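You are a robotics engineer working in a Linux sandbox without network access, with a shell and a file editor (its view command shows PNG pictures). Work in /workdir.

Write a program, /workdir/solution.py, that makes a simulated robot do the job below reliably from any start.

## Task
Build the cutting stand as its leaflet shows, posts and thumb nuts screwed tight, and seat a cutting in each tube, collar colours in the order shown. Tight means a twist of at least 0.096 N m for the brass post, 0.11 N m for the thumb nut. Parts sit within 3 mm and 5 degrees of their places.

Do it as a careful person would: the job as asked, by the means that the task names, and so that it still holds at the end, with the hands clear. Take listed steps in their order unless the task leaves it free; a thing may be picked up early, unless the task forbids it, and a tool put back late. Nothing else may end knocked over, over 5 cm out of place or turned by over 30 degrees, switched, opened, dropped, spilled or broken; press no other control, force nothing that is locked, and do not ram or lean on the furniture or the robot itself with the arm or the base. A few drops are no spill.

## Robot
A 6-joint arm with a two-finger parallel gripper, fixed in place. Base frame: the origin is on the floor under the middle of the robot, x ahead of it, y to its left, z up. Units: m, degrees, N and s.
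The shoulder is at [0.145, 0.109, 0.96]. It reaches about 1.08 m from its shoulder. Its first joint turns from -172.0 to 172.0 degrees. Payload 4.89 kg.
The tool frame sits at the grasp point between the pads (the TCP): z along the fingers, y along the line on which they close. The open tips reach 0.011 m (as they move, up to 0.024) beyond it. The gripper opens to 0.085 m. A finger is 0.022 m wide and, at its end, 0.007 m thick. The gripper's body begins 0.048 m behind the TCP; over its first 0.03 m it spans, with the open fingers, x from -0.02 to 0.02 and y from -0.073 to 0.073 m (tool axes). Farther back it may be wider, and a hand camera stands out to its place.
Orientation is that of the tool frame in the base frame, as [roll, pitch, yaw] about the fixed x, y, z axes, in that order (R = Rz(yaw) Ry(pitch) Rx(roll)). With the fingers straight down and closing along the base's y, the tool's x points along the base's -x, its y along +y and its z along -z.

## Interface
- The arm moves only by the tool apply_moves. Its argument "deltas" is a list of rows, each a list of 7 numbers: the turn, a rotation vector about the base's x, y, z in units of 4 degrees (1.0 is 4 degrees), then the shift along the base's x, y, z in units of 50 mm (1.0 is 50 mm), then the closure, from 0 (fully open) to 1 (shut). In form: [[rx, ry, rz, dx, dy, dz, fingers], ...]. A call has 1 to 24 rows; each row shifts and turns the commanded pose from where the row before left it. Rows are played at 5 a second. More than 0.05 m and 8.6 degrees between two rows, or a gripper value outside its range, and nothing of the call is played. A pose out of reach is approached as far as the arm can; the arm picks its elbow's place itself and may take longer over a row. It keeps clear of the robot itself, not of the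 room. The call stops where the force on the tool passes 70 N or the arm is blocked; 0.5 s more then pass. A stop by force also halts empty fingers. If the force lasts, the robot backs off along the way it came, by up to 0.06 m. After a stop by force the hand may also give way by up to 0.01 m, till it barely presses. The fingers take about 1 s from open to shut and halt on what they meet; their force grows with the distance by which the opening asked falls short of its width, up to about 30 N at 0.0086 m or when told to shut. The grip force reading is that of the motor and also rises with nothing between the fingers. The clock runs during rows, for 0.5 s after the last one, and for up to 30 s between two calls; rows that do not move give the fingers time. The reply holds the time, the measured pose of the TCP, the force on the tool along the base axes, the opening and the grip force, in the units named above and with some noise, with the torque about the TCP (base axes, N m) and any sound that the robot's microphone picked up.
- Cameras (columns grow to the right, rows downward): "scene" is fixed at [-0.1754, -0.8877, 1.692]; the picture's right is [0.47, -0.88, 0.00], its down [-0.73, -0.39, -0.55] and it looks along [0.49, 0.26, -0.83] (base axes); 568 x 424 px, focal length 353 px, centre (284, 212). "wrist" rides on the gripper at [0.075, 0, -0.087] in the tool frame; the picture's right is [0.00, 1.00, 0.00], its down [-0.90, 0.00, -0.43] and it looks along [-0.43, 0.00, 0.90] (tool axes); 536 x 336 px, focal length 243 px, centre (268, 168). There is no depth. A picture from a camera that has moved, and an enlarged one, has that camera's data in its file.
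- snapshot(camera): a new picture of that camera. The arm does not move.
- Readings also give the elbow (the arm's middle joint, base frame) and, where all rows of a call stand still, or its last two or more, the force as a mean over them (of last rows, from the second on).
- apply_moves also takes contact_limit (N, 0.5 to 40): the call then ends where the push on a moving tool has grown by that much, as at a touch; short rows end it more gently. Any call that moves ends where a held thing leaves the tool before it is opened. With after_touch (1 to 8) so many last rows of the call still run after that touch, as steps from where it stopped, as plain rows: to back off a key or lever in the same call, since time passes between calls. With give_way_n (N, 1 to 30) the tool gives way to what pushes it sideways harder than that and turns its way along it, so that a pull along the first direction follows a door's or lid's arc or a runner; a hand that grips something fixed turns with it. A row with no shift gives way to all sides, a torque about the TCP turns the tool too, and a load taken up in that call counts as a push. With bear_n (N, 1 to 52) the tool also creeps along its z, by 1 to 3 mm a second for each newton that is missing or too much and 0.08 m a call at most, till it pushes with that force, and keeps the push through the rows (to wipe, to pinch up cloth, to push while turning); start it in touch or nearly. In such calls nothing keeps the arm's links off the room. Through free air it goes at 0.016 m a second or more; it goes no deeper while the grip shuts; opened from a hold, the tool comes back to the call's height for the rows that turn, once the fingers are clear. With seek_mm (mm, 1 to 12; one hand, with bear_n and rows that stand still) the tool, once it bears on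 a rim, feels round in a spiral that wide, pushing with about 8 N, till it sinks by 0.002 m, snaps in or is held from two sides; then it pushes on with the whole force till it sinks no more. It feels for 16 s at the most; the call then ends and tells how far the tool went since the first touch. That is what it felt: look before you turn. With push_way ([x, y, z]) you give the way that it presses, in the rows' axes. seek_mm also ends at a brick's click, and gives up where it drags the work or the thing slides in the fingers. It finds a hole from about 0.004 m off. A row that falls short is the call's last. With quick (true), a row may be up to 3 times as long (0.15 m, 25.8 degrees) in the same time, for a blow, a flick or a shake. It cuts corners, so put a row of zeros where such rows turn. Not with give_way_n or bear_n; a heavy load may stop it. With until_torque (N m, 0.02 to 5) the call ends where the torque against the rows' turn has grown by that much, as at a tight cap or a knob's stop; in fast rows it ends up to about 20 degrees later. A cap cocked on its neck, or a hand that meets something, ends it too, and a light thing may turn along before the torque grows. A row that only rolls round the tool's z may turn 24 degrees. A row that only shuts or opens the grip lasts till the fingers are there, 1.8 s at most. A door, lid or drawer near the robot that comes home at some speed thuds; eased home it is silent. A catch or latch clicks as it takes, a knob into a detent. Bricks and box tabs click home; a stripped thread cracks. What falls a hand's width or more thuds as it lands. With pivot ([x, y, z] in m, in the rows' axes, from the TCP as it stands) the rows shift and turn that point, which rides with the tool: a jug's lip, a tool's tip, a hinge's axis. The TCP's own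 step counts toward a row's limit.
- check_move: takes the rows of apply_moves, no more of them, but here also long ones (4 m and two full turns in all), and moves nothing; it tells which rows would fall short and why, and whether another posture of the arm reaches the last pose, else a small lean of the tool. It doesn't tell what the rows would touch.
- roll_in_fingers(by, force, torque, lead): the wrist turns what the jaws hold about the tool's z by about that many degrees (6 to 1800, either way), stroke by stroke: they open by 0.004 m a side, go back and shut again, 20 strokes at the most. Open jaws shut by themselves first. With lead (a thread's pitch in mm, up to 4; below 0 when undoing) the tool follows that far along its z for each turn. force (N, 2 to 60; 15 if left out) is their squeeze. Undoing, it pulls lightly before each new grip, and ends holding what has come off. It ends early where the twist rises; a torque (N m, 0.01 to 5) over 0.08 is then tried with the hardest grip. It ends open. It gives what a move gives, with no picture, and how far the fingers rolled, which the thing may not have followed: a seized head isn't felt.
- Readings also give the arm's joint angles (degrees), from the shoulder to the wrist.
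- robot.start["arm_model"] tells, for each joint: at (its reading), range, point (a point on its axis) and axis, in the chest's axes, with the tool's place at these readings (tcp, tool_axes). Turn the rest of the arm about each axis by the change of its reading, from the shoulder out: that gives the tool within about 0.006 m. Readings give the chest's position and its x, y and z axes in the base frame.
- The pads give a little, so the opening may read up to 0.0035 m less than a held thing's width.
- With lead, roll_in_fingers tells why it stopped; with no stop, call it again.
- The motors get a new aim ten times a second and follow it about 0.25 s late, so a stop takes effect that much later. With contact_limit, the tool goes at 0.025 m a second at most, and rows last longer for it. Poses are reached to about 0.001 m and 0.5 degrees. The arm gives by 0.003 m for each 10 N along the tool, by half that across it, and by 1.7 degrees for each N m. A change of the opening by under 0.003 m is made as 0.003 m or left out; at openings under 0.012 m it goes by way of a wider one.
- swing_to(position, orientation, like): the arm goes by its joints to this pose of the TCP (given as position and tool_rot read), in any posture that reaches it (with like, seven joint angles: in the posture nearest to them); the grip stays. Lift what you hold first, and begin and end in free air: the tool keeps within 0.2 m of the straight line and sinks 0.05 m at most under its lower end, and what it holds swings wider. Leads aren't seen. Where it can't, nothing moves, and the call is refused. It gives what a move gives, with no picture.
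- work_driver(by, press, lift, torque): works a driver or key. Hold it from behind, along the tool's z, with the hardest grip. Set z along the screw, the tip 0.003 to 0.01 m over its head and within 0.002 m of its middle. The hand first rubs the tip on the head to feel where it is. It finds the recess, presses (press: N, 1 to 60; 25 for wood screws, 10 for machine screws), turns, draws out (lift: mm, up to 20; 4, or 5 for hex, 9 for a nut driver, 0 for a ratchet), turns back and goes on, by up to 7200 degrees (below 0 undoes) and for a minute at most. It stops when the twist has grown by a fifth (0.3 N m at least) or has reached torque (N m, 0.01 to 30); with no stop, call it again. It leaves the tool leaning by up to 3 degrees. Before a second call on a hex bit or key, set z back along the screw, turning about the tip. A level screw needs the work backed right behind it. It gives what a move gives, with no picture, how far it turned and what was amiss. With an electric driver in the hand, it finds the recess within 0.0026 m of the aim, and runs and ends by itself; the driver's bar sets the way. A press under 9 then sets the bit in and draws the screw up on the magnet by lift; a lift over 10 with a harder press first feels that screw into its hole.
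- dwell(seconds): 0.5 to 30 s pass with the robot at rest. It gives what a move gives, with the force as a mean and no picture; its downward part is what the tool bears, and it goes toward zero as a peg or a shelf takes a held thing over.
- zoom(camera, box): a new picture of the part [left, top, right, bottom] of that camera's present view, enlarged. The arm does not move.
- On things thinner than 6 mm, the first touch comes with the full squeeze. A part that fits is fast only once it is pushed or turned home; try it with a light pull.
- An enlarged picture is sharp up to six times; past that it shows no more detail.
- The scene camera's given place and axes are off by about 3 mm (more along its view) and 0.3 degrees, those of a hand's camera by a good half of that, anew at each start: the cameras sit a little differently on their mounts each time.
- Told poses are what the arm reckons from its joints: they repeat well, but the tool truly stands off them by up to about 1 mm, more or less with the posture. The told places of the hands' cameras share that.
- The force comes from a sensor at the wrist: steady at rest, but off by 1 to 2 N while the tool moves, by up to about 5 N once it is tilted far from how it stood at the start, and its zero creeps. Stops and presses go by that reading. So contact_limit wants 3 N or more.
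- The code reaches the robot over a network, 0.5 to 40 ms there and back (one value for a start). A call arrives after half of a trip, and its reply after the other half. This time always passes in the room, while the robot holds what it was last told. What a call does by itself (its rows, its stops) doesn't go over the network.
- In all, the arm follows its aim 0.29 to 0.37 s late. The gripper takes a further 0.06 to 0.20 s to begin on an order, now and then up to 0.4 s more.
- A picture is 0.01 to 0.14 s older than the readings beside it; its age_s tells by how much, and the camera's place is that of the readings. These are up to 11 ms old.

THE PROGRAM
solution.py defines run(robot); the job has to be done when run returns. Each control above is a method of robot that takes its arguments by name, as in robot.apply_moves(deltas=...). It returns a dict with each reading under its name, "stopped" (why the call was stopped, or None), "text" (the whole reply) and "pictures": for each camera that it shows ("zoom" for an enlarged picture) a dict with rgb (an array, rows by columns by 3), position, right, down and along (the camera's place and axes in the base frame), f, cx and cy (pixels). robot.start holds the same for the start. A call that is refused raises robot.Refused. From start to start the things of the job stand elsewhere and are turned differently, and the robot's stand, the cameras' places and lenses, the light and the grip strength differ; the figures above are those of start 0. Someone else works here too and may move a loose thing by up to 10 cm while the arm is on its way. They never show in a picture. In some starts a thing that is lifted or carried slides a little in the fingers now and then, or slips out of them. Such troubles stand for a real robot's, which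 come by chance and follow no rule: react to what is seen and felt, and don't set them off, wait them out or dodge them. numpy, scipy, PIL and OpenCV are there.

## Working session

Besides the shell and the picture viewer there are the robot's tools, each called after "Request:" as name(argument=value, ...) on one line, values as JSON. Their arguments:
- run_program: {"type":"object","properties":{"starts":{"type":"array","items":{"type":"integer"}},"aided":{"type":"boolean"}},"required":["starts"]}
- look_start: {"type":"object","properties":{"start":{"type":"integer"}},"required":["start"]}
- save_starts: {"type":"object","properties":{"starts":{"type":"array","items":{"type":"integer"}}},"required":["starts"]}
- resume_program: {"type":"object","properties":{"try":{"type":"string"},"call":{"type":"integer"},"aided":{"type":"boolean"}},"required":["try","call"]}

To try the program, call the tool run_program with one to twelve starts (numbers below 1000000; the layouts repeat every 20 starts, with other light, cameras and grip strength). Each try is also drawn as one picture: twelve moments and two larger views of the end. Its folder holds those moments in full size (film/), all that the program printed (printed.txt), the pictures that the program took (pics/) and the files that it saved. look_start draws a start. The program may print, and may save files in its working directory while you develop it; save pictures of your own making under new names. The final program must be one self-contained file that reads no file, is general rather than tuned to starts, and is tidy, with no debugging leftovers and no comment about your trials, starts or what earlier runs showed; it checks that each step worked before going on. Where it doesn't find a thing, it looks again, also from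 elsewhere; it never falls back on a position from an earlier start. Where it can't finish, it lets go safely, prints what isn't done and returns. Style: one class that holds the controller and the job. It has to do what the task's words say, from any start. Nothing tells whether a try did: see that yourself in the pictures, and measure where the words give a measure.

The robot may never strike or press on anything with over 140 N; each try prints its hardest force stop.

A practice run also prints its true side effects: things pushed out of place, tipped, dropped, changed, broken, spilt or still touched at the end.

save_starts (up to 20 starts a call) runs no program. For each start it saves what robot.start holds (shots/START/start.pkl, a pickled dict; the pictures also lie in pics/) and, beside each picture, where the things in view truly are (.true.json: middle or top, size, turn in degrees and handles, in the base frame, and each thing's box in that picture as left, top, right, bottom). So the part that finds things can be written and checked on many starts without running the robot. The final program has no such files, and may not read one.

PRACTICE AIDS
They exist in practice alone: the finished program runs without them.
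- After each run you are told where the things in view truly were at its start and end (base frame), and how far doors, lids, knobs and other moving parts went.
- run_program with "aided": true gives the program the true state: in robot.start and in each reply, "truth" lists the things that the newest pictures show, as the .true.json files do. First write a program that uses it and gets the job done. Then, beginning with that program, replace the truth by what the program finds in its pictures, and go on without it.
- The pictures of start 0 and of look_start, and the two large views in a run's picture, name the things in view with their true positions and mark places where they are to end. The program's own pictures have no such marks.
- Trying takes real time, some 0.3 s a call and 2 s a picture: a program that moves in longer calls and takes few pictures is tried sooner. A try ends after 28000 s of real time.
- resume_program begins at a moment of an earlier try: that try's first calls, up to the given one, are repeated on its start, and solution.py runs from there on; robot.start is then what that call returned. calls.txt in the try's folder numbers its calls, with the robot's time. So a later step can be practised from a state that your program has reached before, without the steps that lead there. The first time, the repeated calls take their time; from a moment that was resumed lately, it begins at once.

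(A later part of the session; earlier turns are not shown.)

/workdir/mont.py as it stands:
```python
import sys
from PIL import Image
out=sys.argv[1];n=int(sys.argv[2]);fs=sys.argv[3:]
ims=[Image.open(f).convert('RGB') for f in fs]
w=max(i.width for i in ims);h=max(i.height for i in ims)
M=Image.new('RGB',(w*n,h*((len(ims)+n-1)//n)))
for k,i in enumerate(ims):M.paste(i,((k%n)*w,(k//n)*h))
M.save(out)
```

Request:
run_program(starts=[0], aided=true)

```text
start 0: the program ran to its end; ended at 42 s after 33 calls; force stops 0; side effects: none; picture: runs/005_start0/film.png
truly, at the start (base frame, m): stand base middle [0.382, -0.711, 0.767], turned -134.0 degrees; tube rail middle [0.074, -0.941, 0.788], turned -45.0 degrees; glass tube middle [0.44, -0.412, 0.826], turned -135.0 degrees; pothos cutting middle [0.65, -0.464, 0.844], turned -45.0 degrees; glass tube middle [0.484, -0.455, 0.826], turned -135.0 degrees; inch plant cutting middle [0.518, -0.333, 0.843], turned -45.0 degrees; glass tube middle [0.528, -0.499, 0.826], turned -135.0 degrees; mint cutting middle [0.694, -0.508, 0.839], turned -45.0 degrees; glass tube middle [0.572, -0.543, 0.826], turned -135.0 degrees; coleus cutting middle [0.562, -0.377, 0.842], turned -45.0 degrees; glass tube middle [0.616, -0.586, 0.826], turned -135.0 degrees; pilea cutting middle [0.608, -0.419, 0.84], turned -45.0 degrees; brass post middle [0.141, -0.817, 0.819], turned -135.0 degrees; brass post middle [0.205, -0.881, 0.819], turned -135.0 degrees; thumb nut middle [0.069, -0.826, 0.782], turned -135.0 degrees; thumb nut middle [0.133, -0.889, 0.782], turned -135.0 degrees
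truly, at the end (base frame, m): stand base middle [0.382, -0.711, 0.767], turned -134.0 degrees; tube rail middle [0.074, -0.941, 0.788], turned -45.0 degrees; glass tube middle [0.44, -0.412, 0.826], turned -135.0 degrees; glass tube middle [0.484, -0.455, 0.826], turned -135.0 degrees; inch plant cutting middle [0.518, -0.333, 0.843], turned -45.0 degrees; glass tube middle [0.528, -0.499, 0.826], turned -135.0 degrees; mint cutting middle [0.694, -0.508, 0.839], turned -45.0 degrees; glass tube middle [0.572, -0.543, 0.826], turned -135.0 degrees; glass tube middle [0.616, -0.586, 0.826], turned -135.0 degrees; brass post middle [0.141, -0.817, 0.819], turned -135.0 degrees; brass post middle [0.205, -0.881, 0.819], turned -135.0 degrees; thumb nut middle [0.069, -0.826, 0.782], turned -135.0 degrees; thumb nut middle [0.133, -0.889, 0.782], turned -135.0 degrees; cutting stand leaflet middle [0.537, -0.896, 0.883], turned -132.0 degrees; cutting tray middle [0.57, -0.456, 0.799], turned -135.0 degrees; rail tray middle [0.117, -0.899, 0.766], turned -135.0 degrees
 short': 'row 1, 2 (row 1: joint 3 at its end (1 is at the shoulder); short by 0.336 m and 0.0 degrees; no clear posture reaches the last pose from here)', 'truth': [{'name': 'stand base', 'centre': [0.382, -0.711, 0.767], 'size': [0.31, 0.075, 0.034], 'yaw': -134.0, 'tilt': 0, 'foot_top_z': [0.75, 0.784]}, {'name': 'tube rail', 'centre': [0.074, -0.941, 0.788], 'size': [0.31, 0.044, 0.012], 'yaw': -45.0, 'tilt': 0, 'foot_top_z': [0.782, 0.794]}, {'name': 'glass tube', 'centre': [0.44, -0.412, 0.826], 'size': [0.027, 0.027, 0.105], 'yaw': -135.0, 'tilt': 0, 'foot_top_z': [0.774, 0.879]}, {'name': 'pothos cutting', 'centre': [0.65, -0.464, 0.844], 'size': [0.03, 0.051, 0.121], 'yaw': -45.0, 'tilt': 0, 'foot_top_z':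 [0.783, 0.904]}, {'name': 'glass tube', 'centre': [0.484, -0.455, 0.826], 'size': [0.027, 0.027, 0.105], 'yaw': -135.0, 'tilt': 0, 'foot_top_z': [0.774, 0.879]}, {'name': 'inch plant cutting', 'centre': [0.518, -0.333, 0.843], 'size': [0.03, 0.06, 0.12], 'yaw': -45.0, 'tilt': 0, 'foot_top_z': [0.783, 0.903]}, {'name': 'glass tube', 'centre': [0.528, -0.499, 0.826], 'size': [0.027, 0.027, 0.105], 'yaw': -135.0, 'tilt': 0, 'foot_top_z': [0.774, 0.879]}, {'name': 'mint cutting', 'centre': [0.694, -0.508, 0.839], 'size': [0.03, 0.046, 0.112], 'yaw': -45.0, 'tilt': 0, 'foot_top_z': [0.783, 0.895]}, {'name': 'glass tube', 'centre': [0.572, -0.543, 0.826], 'size': [0.027, 0.027, 0.105], 'yaw': -135.0, 'tilt': 0, 'foot_top_z': [0.774, 0.879]}, {'name': 'coleus cutting', 'centre': [0.562, -0.377, 0.842], 'size': [0.03, 0.057, 0.118], 'yaw': -45.0, 'tilt': 0, 'foot_top_z': [0.783, 0.901]}, {'name': 'glass tube', 'centre': [0.616, -0.586, 0.826], 'size': [0.027, 0.027, 0.105], 'yaw': -135.0, 'tilt': 0, 'foot_top_z': [0.774, 0.879]}, {'name': 'pilea cutting', 'centre': [0.608, -0.419, 0.84], 'size': [0.03, 0.041, 0.114], 'yaw': -45.0, 'tilt': 0, 'foot_top_z': [0.783, 0.897]}, {'name': 'brass post', 'centre': [0.141, -0.817, 0.819], 'size': [0.018, 0.018, 0.091], 'yaw': -135.0, 'tilt': 0, 'foot_top_z': [0.774, 0.865]}, {'name': 'brass post', 'centre': [0.205, -0.881, 0.819], 'size': [0.018, 0.018, 0.091], 'yaw': -135.0, 'tilt': 0, 'foot_top_z': [0.774, 0.865]}, {'name': 'thumb nut', 'centre': [0.069, -0.826, 0.782], 'size': [0.026, 0.026, 0.016], 'yaw': -135.0, 'tilt': 0, 'foot_top_z': [0.774, 0.79]}, {'name': 'thumb nut', 'centre': [0.133, -0.889, 0.782], 'size': [0.026, 0.026, 0.016], 'yaw': -135.0, 'tilt': 0, 'foot_top_z': [0.774, 0.79]}], 'pictures': {}}
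```

```bash
cd /workdir; cat $(ls -d runs/* | tail -1)/printed.txt | cut -c1-900
```

```text
 t 1.1 cmd [ 0.4919 -0.1657  1.1   ] pos [0.4918, -0.1652, 1.1] [-179.9, 0.1, -180.0] F [0.4, 0.2, -0.4] T [-0.04, 0.05, -0.01] w 0.0851 0.0 j7 -37.8 None
 t 4.4 cmd [ 0.4035 -0.7325  1.076 ] pos [0.4141, -0.6544, 1.0786] [179.0, -22.0, 141.7] F [-1.1, -0.6, 0.5] T [0.06, -0.12, -0.01] w 0.0851 0.1 j7 -28.5 None
time: 4.4
position: [0.4141, -0.6544, 1.0786]
tool_rot: [179.0, -22.0, 141.7]
ft_force: [-1.1, -0.6, 0.5]
torque: [0.06, -0.12, -0.01]
grip_width: 0.0851
finger_force: 0.1
joint angles: [-68.7, 60.5, 0.0, 4.3, 45.1, 100.0, -28.5]
elbow: [0.2011, -0.342, 1.1689]
out of reach, approached as far as the arm can: row 12 (row 12: joint 3 at its end (1 is at the shoulder); short by 0.035 m and 3.0 degrees)
joints allow a turn about the tool's z of: [200.0, -140.0]
chest position: [-0.0, -0.0, 0.96]
chest axes: [[1.0, -0.0001, 0.0], [0.0001, 1.0, 0.0], [0.0, 0.0, 1.0]]
 t 5.9 cmd [ 0.4035 -0.7325  1.076 ] pos [0.4143, -0.6542, 1.0786] [179.0, -22.0, 141.8] F [-1.3, -0.5, 0.3] T [0.05, -0.12, -0.02] w 0.0851 0.0 j7 -28.5 None
 t 6.9 cmd [ 0.4035 -0.7325  1.076 ] pos [0.4131, -0.6557, 1.0782] [179.0, -21.9, 141.3] F [-1.7, -1.2, -0.1] T [0.17, -0.15, -0.08] w 0.0851 0.0 j7 -28.2 None
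 t 11.7 cmd [ 0.4919 -0.1657  1.1   ] pos [0.5013, -0.0901, 1.1021] [-178.1, 3.7, -174.2] F [-0.1, -0.6, 0.7] T [0.07, -0.03, 0.03] w 0.0851 0.0 j7 -34.9 None
 t 13.2 cmd [ 0.4919 -0.1657  1.1   ] pos [0.5013, -0.0903, 1.102] [-178.3, 3.7, -174.2] F [0.0, -0.6, 0.7] T [0.06, -0.01, 0.03] w 0.0851 0.1 j7 -35.0 None
 t 16.9 cmd [ 0.4035 -0.7325  1.076 ] pos [0.4145, -0.6536, 1.079] [178.7, -21.9, 141.6] F [-0.8, -1.0, -0.2] T [0.14, -0.07, -0.03] w 0.0851 0.0 j7 -28.3 None
 t 18.4 cmd [ 0.4035 -0.7325  1.076 ] pos [0.4147, -0.6532, 1.079] [178.7, -22.0, 141.6] F [-0.8, -0.9, 0.1] T [0.13, -0.08, -0.03] w 0.0851 0.0 j7 -28.3 None
 t 19.9 cmd [ 0.4035 -0.7325  1.076 ] pos [0.4035, -0.7319, 1.0763] [-179.8, -0.2, 134.9] F [-0.3, -1.0, 0.4] T [0.12, -0.05, 0.03] w 0.0851 0.1 j7 -29.2 None
small t 20.8 cmd [ 0.4038 -0.7325  1.076 ] pos [0.4037, -0.7319, 1.0764] [-179.7, -0.2, 134.9] F [0.0, -0.8, 0.4] T [0.1, 0.0, 0.03] w 0.0851 0.1 j7 -29.2 None
small t 21.7 cmd [ 0.4041 -0.7325  1.076 ] pos [0.4052, -0.7323, 1.0762] [-179.7, -0.2, 134.9] F [-0.4, -0.7, 0.7] T [0.06, -0.06, 0.01] w 0.0851 0.0 j7 -29.1 None
small t 22.6 cmd [ 0.4044 -0.7325  1.076 ] pos [0.4051, -0.7324, 1.0762] [-179.7, -0.2, 134.9] F [-0.4, -1.1, 0.6] T [0.12, -0.07, 0.02] w 0.0851 0.0 j7 -29.2 None
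small t 23.6 cmd [ 0.4047 -0.7325  1.076 ] pos [0.4052, -0.7324, 1.0762] [-179.7, -0.2, 134.9] F [-0.8, -0.7, 0.8] T [0.06, -0.12, 0.02] w 0.0851 0.1 j7 -29.2 None
small t 24.5 cmd [ 0.405  -0.7325  1.076 ] pos [0.4051, -0.7324, 1.0762] [-179.7, -0.2, 134.9] F [-0.5, -0.7, 0.5] T [0.05, -0.07, 0.02] w 0.0851 0.0 j7 -29.2 None
zero t 25.4 cmd [ 0.405  -0.7325  1.076 ] pos [0.4052, -0.7324, 1.0762] [-179.7, -0.2, 134.9] F [-0.5, -0.9, 0.7] T [0.1, -0.09, 0.02] w 0.0851 0.1 j7 -29.2 None
zero t 26.3 cmd [ 0.405  -0.7325  1.076 ] pos [0.4051, -0.7324, 1.0762] [-179.7, -0.2, 134.9] F [-0.5, -0.9, 0.6] T [0.09, -0.07, 0.02] w 0.0851 0.0 j7 -29.2 None
zero t 27.3 cmd [ 0.405  -0.7325  1.076 ] pos [0.4052, -0.7324, 1.0762] [-179.7, -0.2, 134.9] F [-0.6, -0.7, 0.7] T [0.07, -0.1, 0.02] w 0.0851 0.0 j7 -29.2 None
z t 28.4 cmd [ 0.405  -0.7325  1.026 ] pos [0.4061, -0.7325, 1.0265] [-179.7, -0.2, 134.9] F [0.1, -0.7, 0.6] T [0.07, 0.03, 0.04] w 0.0851 0.0 j7 -29.1 None
 t 29.9 cmd [ 0.405  -0.7325  1.026 ] pos [0.4061, -0.7325, 1.0263] [-179.7, -0.2, 135.0] F [0.2, -0.7, 1.0] T [0.08, 0.04, 0.03] w 0.0851 0.1 j7 -29.1 None
g0.25 t 31.2 cmd [ 0.405  -0.7325  1.026 ] pos [0.4061, -0.7325, 1.0263] [-179.7, -0.2, 135.0] F [0.4, -0.5, 0.8] T [0.06, 0.06, 0.03] w 0.0644 0.1 j7 -29.1 None
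g0.50 t 32.6 cmd [ 0.405  -0.7325  1.026 ] pos [0.4061, -0.7325, 1.0263] [-179.7, -0.2, 135.0] F [0.3, -0.7, 1.1] T [0.08, 0.05, 0.03] w 0.0424 0.0 j7 -29.1 None
g0.60 t 33.9 cmd [ 0.405  -0.7325  1.026 ] pos [0.4061, -0.7325, 1.0263] [-179.7, -0.2, 134.9] F [0.0, -0.4, 0.8] T [0.04, 0.0, 0.04] w 0.0344 0.1 j7 -29.1 None
g0.70 t 35.1 cmd [ 0.405  -0.7325  1.026 ] pos [0.4061, -0.7325, 1.0263] [-179.7, -0.2, 135.0] F [0.2, -0.5, 0.6] T [0.05, 0.04, 0.04] w 0.0253 0.0 j7 -29.1 None
g0.80 t 36.2 cmd [ 0.405  -0.7325  1.026 ] pos [0.4061, -0.7325, 1.0263] [-179.7, -0.2, 134.9] F [0.2, -0.4, 0.7] T [0.04, 0.04, 0.04] w 0.0173 0.1 j7 -29.1 None
g0.90 t 37.6 cmd [ 0.405  -0.7325  1.026 ] pos [0.4061, -0.7325, 1.0263] [-179.7, -0.2, 134.9] F [0.0, -0.7, 0.8] T [0.08, 0.01, 0.04] w 0.0084 0.0 j7 -29.1 None
g1.00 t 38.7 cmd [ 0.405  -0.7325  1.026 ] pos [0.4061, -0.7325, 1.0263] [-179.7, -0.2, 135.0] F [0.2, -0.5, 0.9] T [0.04, 0.04, 0.04] w 0.0 24.9 j7 -29.1 None
g0.50 t 40.2 cmd [ 0.405  -0.7325  1.026 ] pos [0.4061, -0.7325, 1.0263] [-179.7, -0.2, 135.0] F [0.2, -0.5, 0.7] T [0.06, 0.05, 0.04] w 0.0428 0.0 j7 -29.1 None
g0.00 t 41.8 cmd [ 0.405  -0.7325  1.026 ] pos [0.4061, -0.7325, 1.0263] [-179.7, -0.2, 134.9] F [0.1, -0.4, 0.8] T [0.04, 0.02, 0.04] w 0.0851 0.1 j7 -29.1 None
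{'stopped': None, 'text': 'would fall short: row 1, 2 (row 1: joint 3 at its end (1 is at the shoulder); short by 0.336 m and 0.0 degrees; no clear posture reaches the last pose from here)', 'would fall short': 'row 1, 2 (row 1: joint 3 at its end (1 is at the shoulder); short by 0.336 m and 0.0 degrees; no clear posture reaches the last pose from here)', 'truth': [{'name': 'stand base', 'centre': [0.382, -0.711, 0.767], 'size': [0.31, 0.075, 0.034], 'yaw': -134.0, 'tilt': 0, 'foot_top_z': [0.75, 0.784]}, {'name': 'tube rail', 'centre': [0.074, -0.941, 0.788], 'size': [0.31, 0.044, 0.012], 'yaw': -45.0, 'tilt': 0, 'foot_top_z': [0.782, 0.794]}, {'name': 'glass tube', 'centre': [0.44, -0.412, 0.826], 'size': [0.027, 0.027, 0.105], 'yaw': -135.0, 'tilt': 0, 'foot_top_z': [0.774, 0.879]}, {'name': 'pothos cutting', 'centre': [0.65, -0.464, 0.844], 'size': [0.03, 0.051, 0.121], 'yaw': -45.0,
```

```bash
cd /workdir; cat > lib0.py <<'E'
import numpy as np, pickle, time
from scipy.spatial.transform import Rotation as Ro
CAM=np.array([0.075,0,-0.087]); ALONG=np.array([-0.4308,0,0.9024])
def down(psi,tilt=0.0):
    return (Ro.from_euler('z',psi,degrees=True)*Ro.from_euler('y',tilt,degrees=True)).as_matrix()@np.diag([-1.,1,-1])
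def posture(p,R):
    B=np.array([0.06,0,0.96]);W=p-0.242*R[:,2]-B
    q1=np.arctan2(W[1],W[0])-np.arcsin(0.134/np.hypot(W[0],W[1]))
    lat=np.array([-np.sin(q1),np.cos(q1),0]);a5=np.cross(R[:,2],lat);a5/=np.linalg.norm(a5)
    C=W-0.1*a5-0.134*lat
    q7=np.degrees(np.arctan2(R[:,2]@np.cross(a5,-R[:,0]),a5@-R[:,0]))
    return np.linalg.norm(C),np.degrees(q1),q7
class Arm:
    def __init__(s,robot):
        s.r=robot; s.last=robot.start; s.g=0.0; s.sync()
    def sync(s):
        s.p=np.array(s.last['position']); s.R=Ro.from_euler('xyz',s.last['tool_rot'],degrees=True).as_matrix()
    def call(s,name,**kw):
        s.last=getattr(s.r,name)(**kw); s.sync(); return s.last
    def go(s,p=None,R=None,g=None,step=0.045,hold=0,**kw):
        p=s.p if p is None else np.array(p,float); R=s.R if R is None else R
        if g is not None: s.g=g
        st,q1,q7=posture(p,R)
        if st>0.815 or abs(q7)>172: print('UNREACH',p,st,q7); return None
        _,q10,q70=posture(s.p,s.R)
        if abs((q1-q7)-(q10-q70))>150:
            mid=(q1-q7+q10-q70)/2
            s.go((s.p+p)/2,down(mid),step=step)
        rv=np.degrees(Ro.from_matrix(R@s.R.T).as_rotvec()); d=p-s.p
        n=max(1,int(np.ceil(max(np.linalg.norm(d)/step,np.linalg.norm(rv)/8))))
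        rows=[list(rv/n/4)+list(d/n/0.05)+[s.g]]*n+[[0]*6+[s.g]]*hold
        for i in range(0,len(rows),24):
            s.last=s.r.apply_moves(deltas=[[float(v) for v in r] for r in rows[i:i+24]],**kw)
            if s.last['stopped'] or 'out of reach' in s.last['text']:
                s.sync(); return s.last
        s.p=p;s.R=R
        return s.last
    def show(s,tag=''):
        l=s.last
        std=('stopped','text','time','position','tool_rot','ft_force','torque','grip_width','finger_force','joint angles','elbow',"joints allow a turn about the tool's z of",'chest position','chest axes','truth','pictures')
        print(tag,'t',l['time'],'cmd',np.round(s.p,4),'pos',l['position'],l['tool_rot'],'F',l['ft_force'],'T',l['torque'],'w',l['grip_width'],l['finger_force'],'j7',l['joint angles'][-1],l['stopped'],{k:v for k,v in l.items() if k not in std})
    def zoom_at(s,P,half,cam='wrist'):
        if cam=='wrist':
            R=Ro.from_euler('xyz',s.last['tool_rot'],degrees=True).as_matrix()
            pic=dict(position=np.array(s.last['position'])+R@CAM,along=R@ALONG,right=R[:,1],down=R@np.array([-0.9024,0,-0.4308]),f=243.1,cx=268,cy=168);H,W=336,536
        else: pic=s.r.start['pictures']['scene'];H,W=424,568
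        d=np.array(P)-pic['position']; z=d@pic['along']
        u=pic['cx']+pic['f']*(d@pic['right'])/z; v=pic['cy']+pic['f']*(d@pic['down'])/z
        hv=min(half*pic['f']/z,H/2); hu=hv*W/H
        u=np.clip(u,hu,W-hu);v=np.clip(v,hv,H-hv)
        r=s.r.zoom(camera=cam,box=[float(u-hu),float(v-hv),float(u+hu),float(v+hv)])
        s.truth=r.get('truth')
        return r['pictures']['zoom']
    def look(s,P,dist,psi,tilt=0,up=10):
        R=down(psi,tilt); al=R@Ro.from_euler('y',-up,degrees=True).as_matrix().T@ALONG
        c=np.array(P)-dist*al
        return s.go(c-R@CAM,R)
E
cat > reach.py <<'E'
from lib0 import *
import json
for s in range(20):
    t=json.load(open(f'shots/{s}/pics/000_scene.true.json'))['things']
    g=lambda n:[x for x in t if n in x['name']]
    st=lambda c,z:round(posture(np.array([c[0],c[1],z]),down(-45))[0],3)
    b=g('stand base')[0];y=np.radians(b['yaw']);e=np.array([np.cos(y),np.sin(y),0])*0.138
    print(s,'studs',st(b['centre']+e,0.9),st(b['centre']-e,0.9),'mid.97',st(b['centre']+e*0.65,0.98),st(b['centre']-e*0.65,0.98),'posts',[st(x['centre'],0.87) for x in g('post')],'nuts',[st(x['centre'],0.83) for x in g('nut')],'rail',st(g('rail')[0]['centre'],0.84),'tube',max(st(x['centre'],0.94) for x in g('glass')),'cut',max(st(x['centre'],0.96) for x in g('cutting')),b['yaw'])
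E
python3 reach.py | sed 's/np.float64//g'
cat > e3.py <<'E'
def run(robot):
    a=Arm(robot)
    th=robot.start['truth']
    g=lambda n:[np.array(t['centre']) for t in th if n in t['name']]
    base=g('stand base')[0]; posts=g('post'); nuts=g('nut'); rail=g('rail')[0]; tubes=g('glass'); cuts=g('cutting')
    up=lambda:a.go([a.p[0],a.p[1],1.05],down(posture(a.p,a.R)[1]-posture(a.p,a.R)[2]))
    up()
    e=np.array([-0.682,-0.731,0])
    for psi in (-45,-135,45,-190):
        a.go(base*[1,1,0]+[0,0,1.03 if psi==-190 else 0.98],down(psi));a.show()
        a.zoom_at(base,0.14)
    a.go(None,down(-45))
    for k in (-1,1):
        a.look(base+k*e*0.12,0.2,-45,-10);a.show(); a.zoom_at(base+k*e*0.12,0.04)
    up()
    lf=base+np.array([0.707,-0.707,0])*0.2+[0,0,0.12]
    a.look(lf,0.45,-45,-30);a.show()
    a.zoom_at(lf,0.19)
    a.zoom_at(lf+[0,0,-0.05],0.06)
    up()
    for psi,tilt in ((-45,0),(-135,-20)):
        a.look(posts[0],0.25,psi,tilt);a.show();a.zoom_at(posts[0],0.055)
        a.look(nuts[0],0.24,psi,tilt);a.show();a.zoom_at(nuts[0],0.03)
    for psi in (-45,-135):
        a.look(rail,0.28,psi,0);a.show();a.zoom_at(rail,0.17)
    a.look(rail+[-0.08,0.08,0],0.2,-135,-10);a.show();a.zoom_at(rail+[-0.08,0.08,0],0.05)
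    up()
    for psi,tilt in ((45,-25),(-45,0)):
        a.look(tubes[0],0.27,psi,tilt);a.show();a.zoom_at(tubes[0],0.07); up()
    for psi,tilt in ((-135,-25),(-45,-20),(-135,10)):
        a.look(cuts[1],0.27,psi,tilt);a.show();a.zoom_at(cuts[1],0.07); up()
    r=robot.snapshot(camera='scene'); print(r['truth'])
    r=robot.snapshot(camera='wrist'); print(r['truth'])
    a.look(lf,0.6,-45,-30);r=robot.snapshot(camera='wrist'); print([t for t in r['truth'] if 'tray' in t['name'] or 'leaf' in t['name']])
E
cat lib0.py e3.py > solution.py
```

```text
0 studs 0.753 0.654 mid.97 0.754 0.692 posts [(0.726), (0.797)] nuts [(0.724), (0.79)] rail 0.84 tube 0.731 cut 0.742 -134.0
1 studs 0.781 0.513 mid.97 0.758 0.591 posts [(0.662), (0.733)] nuts [(0.656), (0.724)] rail 0.773 tube 0.674 cut 0.69 -64.0
2 studs 0.798 0.649 mid.97 0.79 0.696 posts [(0.693), (0.763)] nuts [(0.691), (0.756)] rail 0.808 tube 0.672 cut 0.675 -123.0
3 studs 0.45 0.711 mid.97 0.53 0.691 posts [(0.656), (0.723)] nuts [(0.657), (0.72)] rail 0.773 tube 0.622 cut 0.63 102.0
4 studs 0.742 0.665 mid.97 0.747 0.698 posts [(0.701), (0.776)] nuts [(0.693), (0.763)] rail 0.811 tube 0.735 cut 0.749 -136.0
5 studs 0.67 0.592 mid.97 0.677 0.627 posts [(0.69), (0.755)] nuts [(0.695), (0.755)] rail 0.812 tube 0.62 cut 0.619 -1.0
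6 studs 0.729 0.655 mid.97 0.735 0.687 posts [(0.725), (0.793)] nuts [(0.728), (0.79)] rail 0.844 tube 0.681 cut 0.685 -145.0
7 studs 0.702 0.657 mid.97 0.713 0.684 posts [(0.674), (0.75)] nuts [(0.662), (0.735)] rail 0.778 tube 0.732 cut 0.743 -139.0
8 studs 0.651 0.714 mid.97 0.682 0.721 posts [(0.693), (0.763)] nuts [(0.691), (0.756)] rail 0.808 tube 0.667 cut 0.68 -171.0
9 studs 0.708 0.643 mid.97 0.716 0.675 posts [(0.674), (0.75)] nuts [(0.662), (0.735)] rail 0.778 tube 0.736 cut 0.76 -136.0
10 studs 0.679 0.518 mid.97 0.673 0.572 posts [(0.614), (0.684)] nuts [(0.613), (0.677)] rail 0.73 tube 0.618 cut 0.638 -118.0
11 studs 0.652 0.602 mid.97 0.663 0.632 posts [(0.605), (0.682)] nuts [(0.591), (0.665)] rail 0.708 tube 0.694 cut 0.724 -135.0
12 studs 0.68 0.614 mid.97 0.688 0.647 posts [(0.632), (0.707)] nuts [(0.623), (0.693)] rail 0.74 tube 0.676 cut 0.696 -136.0
13 studs 0.726 0.638 mid.97 0.729 0.673 posts [(0.698), (0.771)] nuts [(0.692), (0.761)] rail 0.809 tube 0.727 cut 0.735 -134.0
14 studs 0.753 0.617 mid.97 0.748 0.663 posts [(0.701), (0.776)] nuts [(0.693), (0.763)] rail 0.811 tube 0.727 cut 0.747 -3.0
15 studs 0.789 0.546 mid.97 0.768 0.616 posts [(0.725), (0.793)] nuts [(0.728), (0.79)] rail 0.844 tube 0.665 cut 0.667 -95.0
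16 studs 0.615 0.556 mid.97 0.627 0.589 posts [(0.563), (0.639)] nuts [(0.552), (0.624)] rail 0.669 tube 0.648 cut 0.678 -133.0
17 studs 0.562 0.505 mid.97 0.576 0.54 posts [(0.552), (0.621)] nuts [(0.55), (0.614)] rail 0.667 tube 0.595 cut 0.621 -140.0
18 studs 0.556 0.531 mid.97 0.575 0.559 posts [(0.553), (0.624)] nuts [(0.55), (0.616)] rail 0.666 tube 0.587 cut 0.612 -147.0
19 studs 0.874 0.707 mid.97 0.862 0.756 posts [(0.801), (0.872)] nuts [(0.797), (0.865)] rail 0.915 tube 0.759 cut 0.764 -119.0
```

Request:
run_program(starts=[16], aided=true)

```text
start 16: the program ran to its end; ended at 80 s after 56 calls; force stops 0; side effects: none; picture: runs/006_start16/film.png
truly, at the start (base frame, m): stand base middle [0.426, -0.545, 0.767], turned -133.0 degrees; tube rail middle [0.124, -0.767, 0.788], turned -45.0 degrees; glass tube middle [0.467, -0.248, 0.826], turned -135.0 degrees; pothos cutting middle [0.677, -0.301, 0.844], turned -45.0 degrees; glass tube middle [0.511, -0.292, 0.826], turned -135.0 degrees; inch plant cutting middle [0.546, -0.17, 0.843], turned -45.0 degrees; glass tube middle [0.555, -0.336, 0.826], turned -135.0 degrees; mint cutting middle [0.721, -0.345, 0.839], turned -45.0 degrees; glass tube middle [0.599, -0.38, 0.826], turned -135.0 degrees; coleus cutting middle [0.59, -0.214, 0.842], turned -45.0 degrees; glass tube middle [0.643, -0.424, 0.826], turned -135.0 degrees; pilea cutting middle [0.635, -0.256, 0.84], turned -45.0 degrees; brass post middle [0.191, -0.643, 0.819], turned -135.0 degrees; brass post middle [0.255, -0.707, 0.819], turned -135.0 degrees; thumb nut middle [0.119, -0.652, 0.782], turned -135.0 degrees; thumb nut middle [0.182, -0.716, 0.782], turned -135.0 degrees
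truly, at the end (base frame, m): stand base middle [0.426, -0.545, 0.767], turned -133.0 degrees; tube rail middle [0.124, -0.767, 0.788], turned -45.0 degrees; glass tube middle [0.467, -0.248, 0.826], turned -135.0 degrees; pothos cutting middle [0.677, -0.301, 0.844], turned -45.0 degrees; glass tube middle [0.511, -0.292, 0.826], turned -135.0 degrees; inch plant cutting middle [0.546, -0.17, 0.843], turned -45.0 degrees; glass tube middle [0.555, -0.336, 0.826], turned -135.0 degrees; mint cutting middle [0.721, -0.345, 0.839], turned -45.0 degrees; glass tube middle [0.599, -0.38, 0.826], turned -135.0 degrees; coleus cutting middle [0.59, -0.214, 0.842], turned -45.0 degrees; glass tube middle [0.643, -0.424, 0.826], turned -135.0 degrees; pilea cutting middle [0.635, -0.256, 0.84], turned -45.0 degrees; brass post middle [0.191, -0.643, 0.819], turned -135.0 degrees; brass post middle [0.255, -0.707, 0.819], turned -135.0 degrees; thumb nut middle [0.119, -0.652, 0.782], turned -135.0 degrees; thumb nut middle [0.182, -0.716, 0.782], turned -135.0 degrees
lt': 0, 'foot_top_z': [0.774, 0.79]}, {'name': 'thumb nut', 'centre': [0.182, -0.716, 0.782], 'size': [0.026, 0.026, 0.016], 'yaw': -135.0, 'tilt': 0, 'foot_top_z': [0.774, 0.79]}]
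[{'name': 'stand base', 'centre': [0.426, -0.545, 0.767], 'size': [0.31, 0.075, 0.034], 'yaw': -133.0, 'tilt': 0, 'foot_top_z': [0.75, 0.784]}, {'name': 'tube rail', 'centre': [0.124, -0.767, 0.788], 'size': [0.31, 0.044, 0.012], 'yaw': -45.0, 'tilt': 0, 'foot_top_z': [0.782, 0.794]}, {'name': 'glass tube', 'centre': [0.467, -0.248, 0.826], 'size': [0.027, 0.027, 0.105], 'yaw': -135.0, 'tilt': 0, 'foot_top_z': [0.774, 0.879]}, {'name': 'pothos cutting', 'centre': [0.677, -0.301, 0.844], 'size': [0.03, 0.051, 0.121], 'yaw': -45.0, 'tilt': 0, 'foot_top_z': [0.783, 0.904]}, {'name': 'glass tube', 'centre': [0.511, -0.292, 0.826], 'size': [0.027, 0.027, 0.105], 'yaw': -135.0, 'tilt': 0, 'foot_top_z': [0.774, 0.879]}, {'name': 'inch plant cutting', 'centre': [0.546, -0.17, 0.843], 'size': [0.03, 0.06, 0.12], 'yaw': -45.0, 'tilt': 0, 'foot_top_z': [0.783, 0.903]}, {'name': 'glass tube', 'centre': [0.555, -0.336, 0.826], 'size': [0.027, 0.027, 0.105], 'yaw': -135.0, 'tilt': 0, 'foot_top_z': [0.774, 0.879]}, {'name': 'mint cutting', 'centre': [0.721, -0.345, 0.839], 'size': [0.03, 0.046, 0.112], 'yaw': -45.0, 'tilt': 0, 'foot_top_z': [0.783, 0.895]}, {'name': 'glass tube', 'centre': [0.599, -0.38, 0.826], 'size': [0.027, 0.027, 0.105], 'yaw': -135.0, 'tilt': 0, 'foot_top_z': [0.774, 0.879]}, {'name': 'coleus cutting', 'centre': [0.59, -0.214, 0.842], 'size': [0.03, 0.057, 0.118], 'yaw': -45.0, 'tilt': 0, 'foot_top_z': [0.783, 0.901]}, {'name': 'glass tube', 'centre': [0.643, -0.424, 0.826], 'size': [0.027, 0.027, 0.105], 'yaw': -135.0, 'tilt': 0, 'foot_top_z': [0.774, 0.879]}, {'name': 'pilea cutting', 'centre': [0.635, -0.256, 0.84], 'size': [0.03, 0.041, 0.114], 'yaw': -45.0, 'tilt': 0, 'foot_top_z': [0.783, 0.897]}, {'name': 'brass post', 'centre': [0.191, -0.643, 0.819], 'size':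 [0.018, 0.018, 0.091], 'yaw': -135.0, 'tilt': 0, 'foot_top_z': [0.774, 0.865]}, {'name': 'thumb nut', 'centre': [0.119, -0.652, 0.782], 'size': [0.026, 0.026, 0.016], 'yaw': -135.0, 'tilt': 0, 'foot_top_z': [0.774, 0.79]}, {'name': 'thumb nut', 'centre': [0.182, -0.716, 0.782], 'size': [0.026, 0.026, 0.016], 'yaw': -135.0, 'tilt': 0, 'foot_top_z': [0.774, 0.79]}, {'name': 'cutting tray', 'centre': [0.598, -0.293, 0.799], 'size': [0.22, 0.32, 0.099], 'yaw': -135.0, 'tilt': 0, 'foot_top_z': [0.75, 0.849]}]
[]
```

```bash
cd /workdir; R=runs/006_start16; grep -c UNREACH $R/printed.txt; ls $R/pics/*.png | xargs -n1 basename | tr '\n' ' '; python3 mont.py view/a.png 3 $(ls $R/pics/*zoom*.png | head -12);  python3 mont.py view/b.png 3 $(ls $R/pics/*zoom*.png | tail -n +13)
```

```text
0
000_scene.png 000_wrist.png 003_zoom.png 006_zoom.png 010_zoom.png 014_zoom.png 018_zoom.png 020_zoom.png 024_zoom.png 025_zoom.png 028_zoom.png 031_zoom.png 033_zoom.png 035_zoom.png 038_zoom.png 040_zoom.png 042_zoom.png 048_zoom.png 052_zoom.png 055_zoom.png 059_zoom.png 063_zoom.png 065_scene.png 066_wrist.png 068_wrist.png 
```

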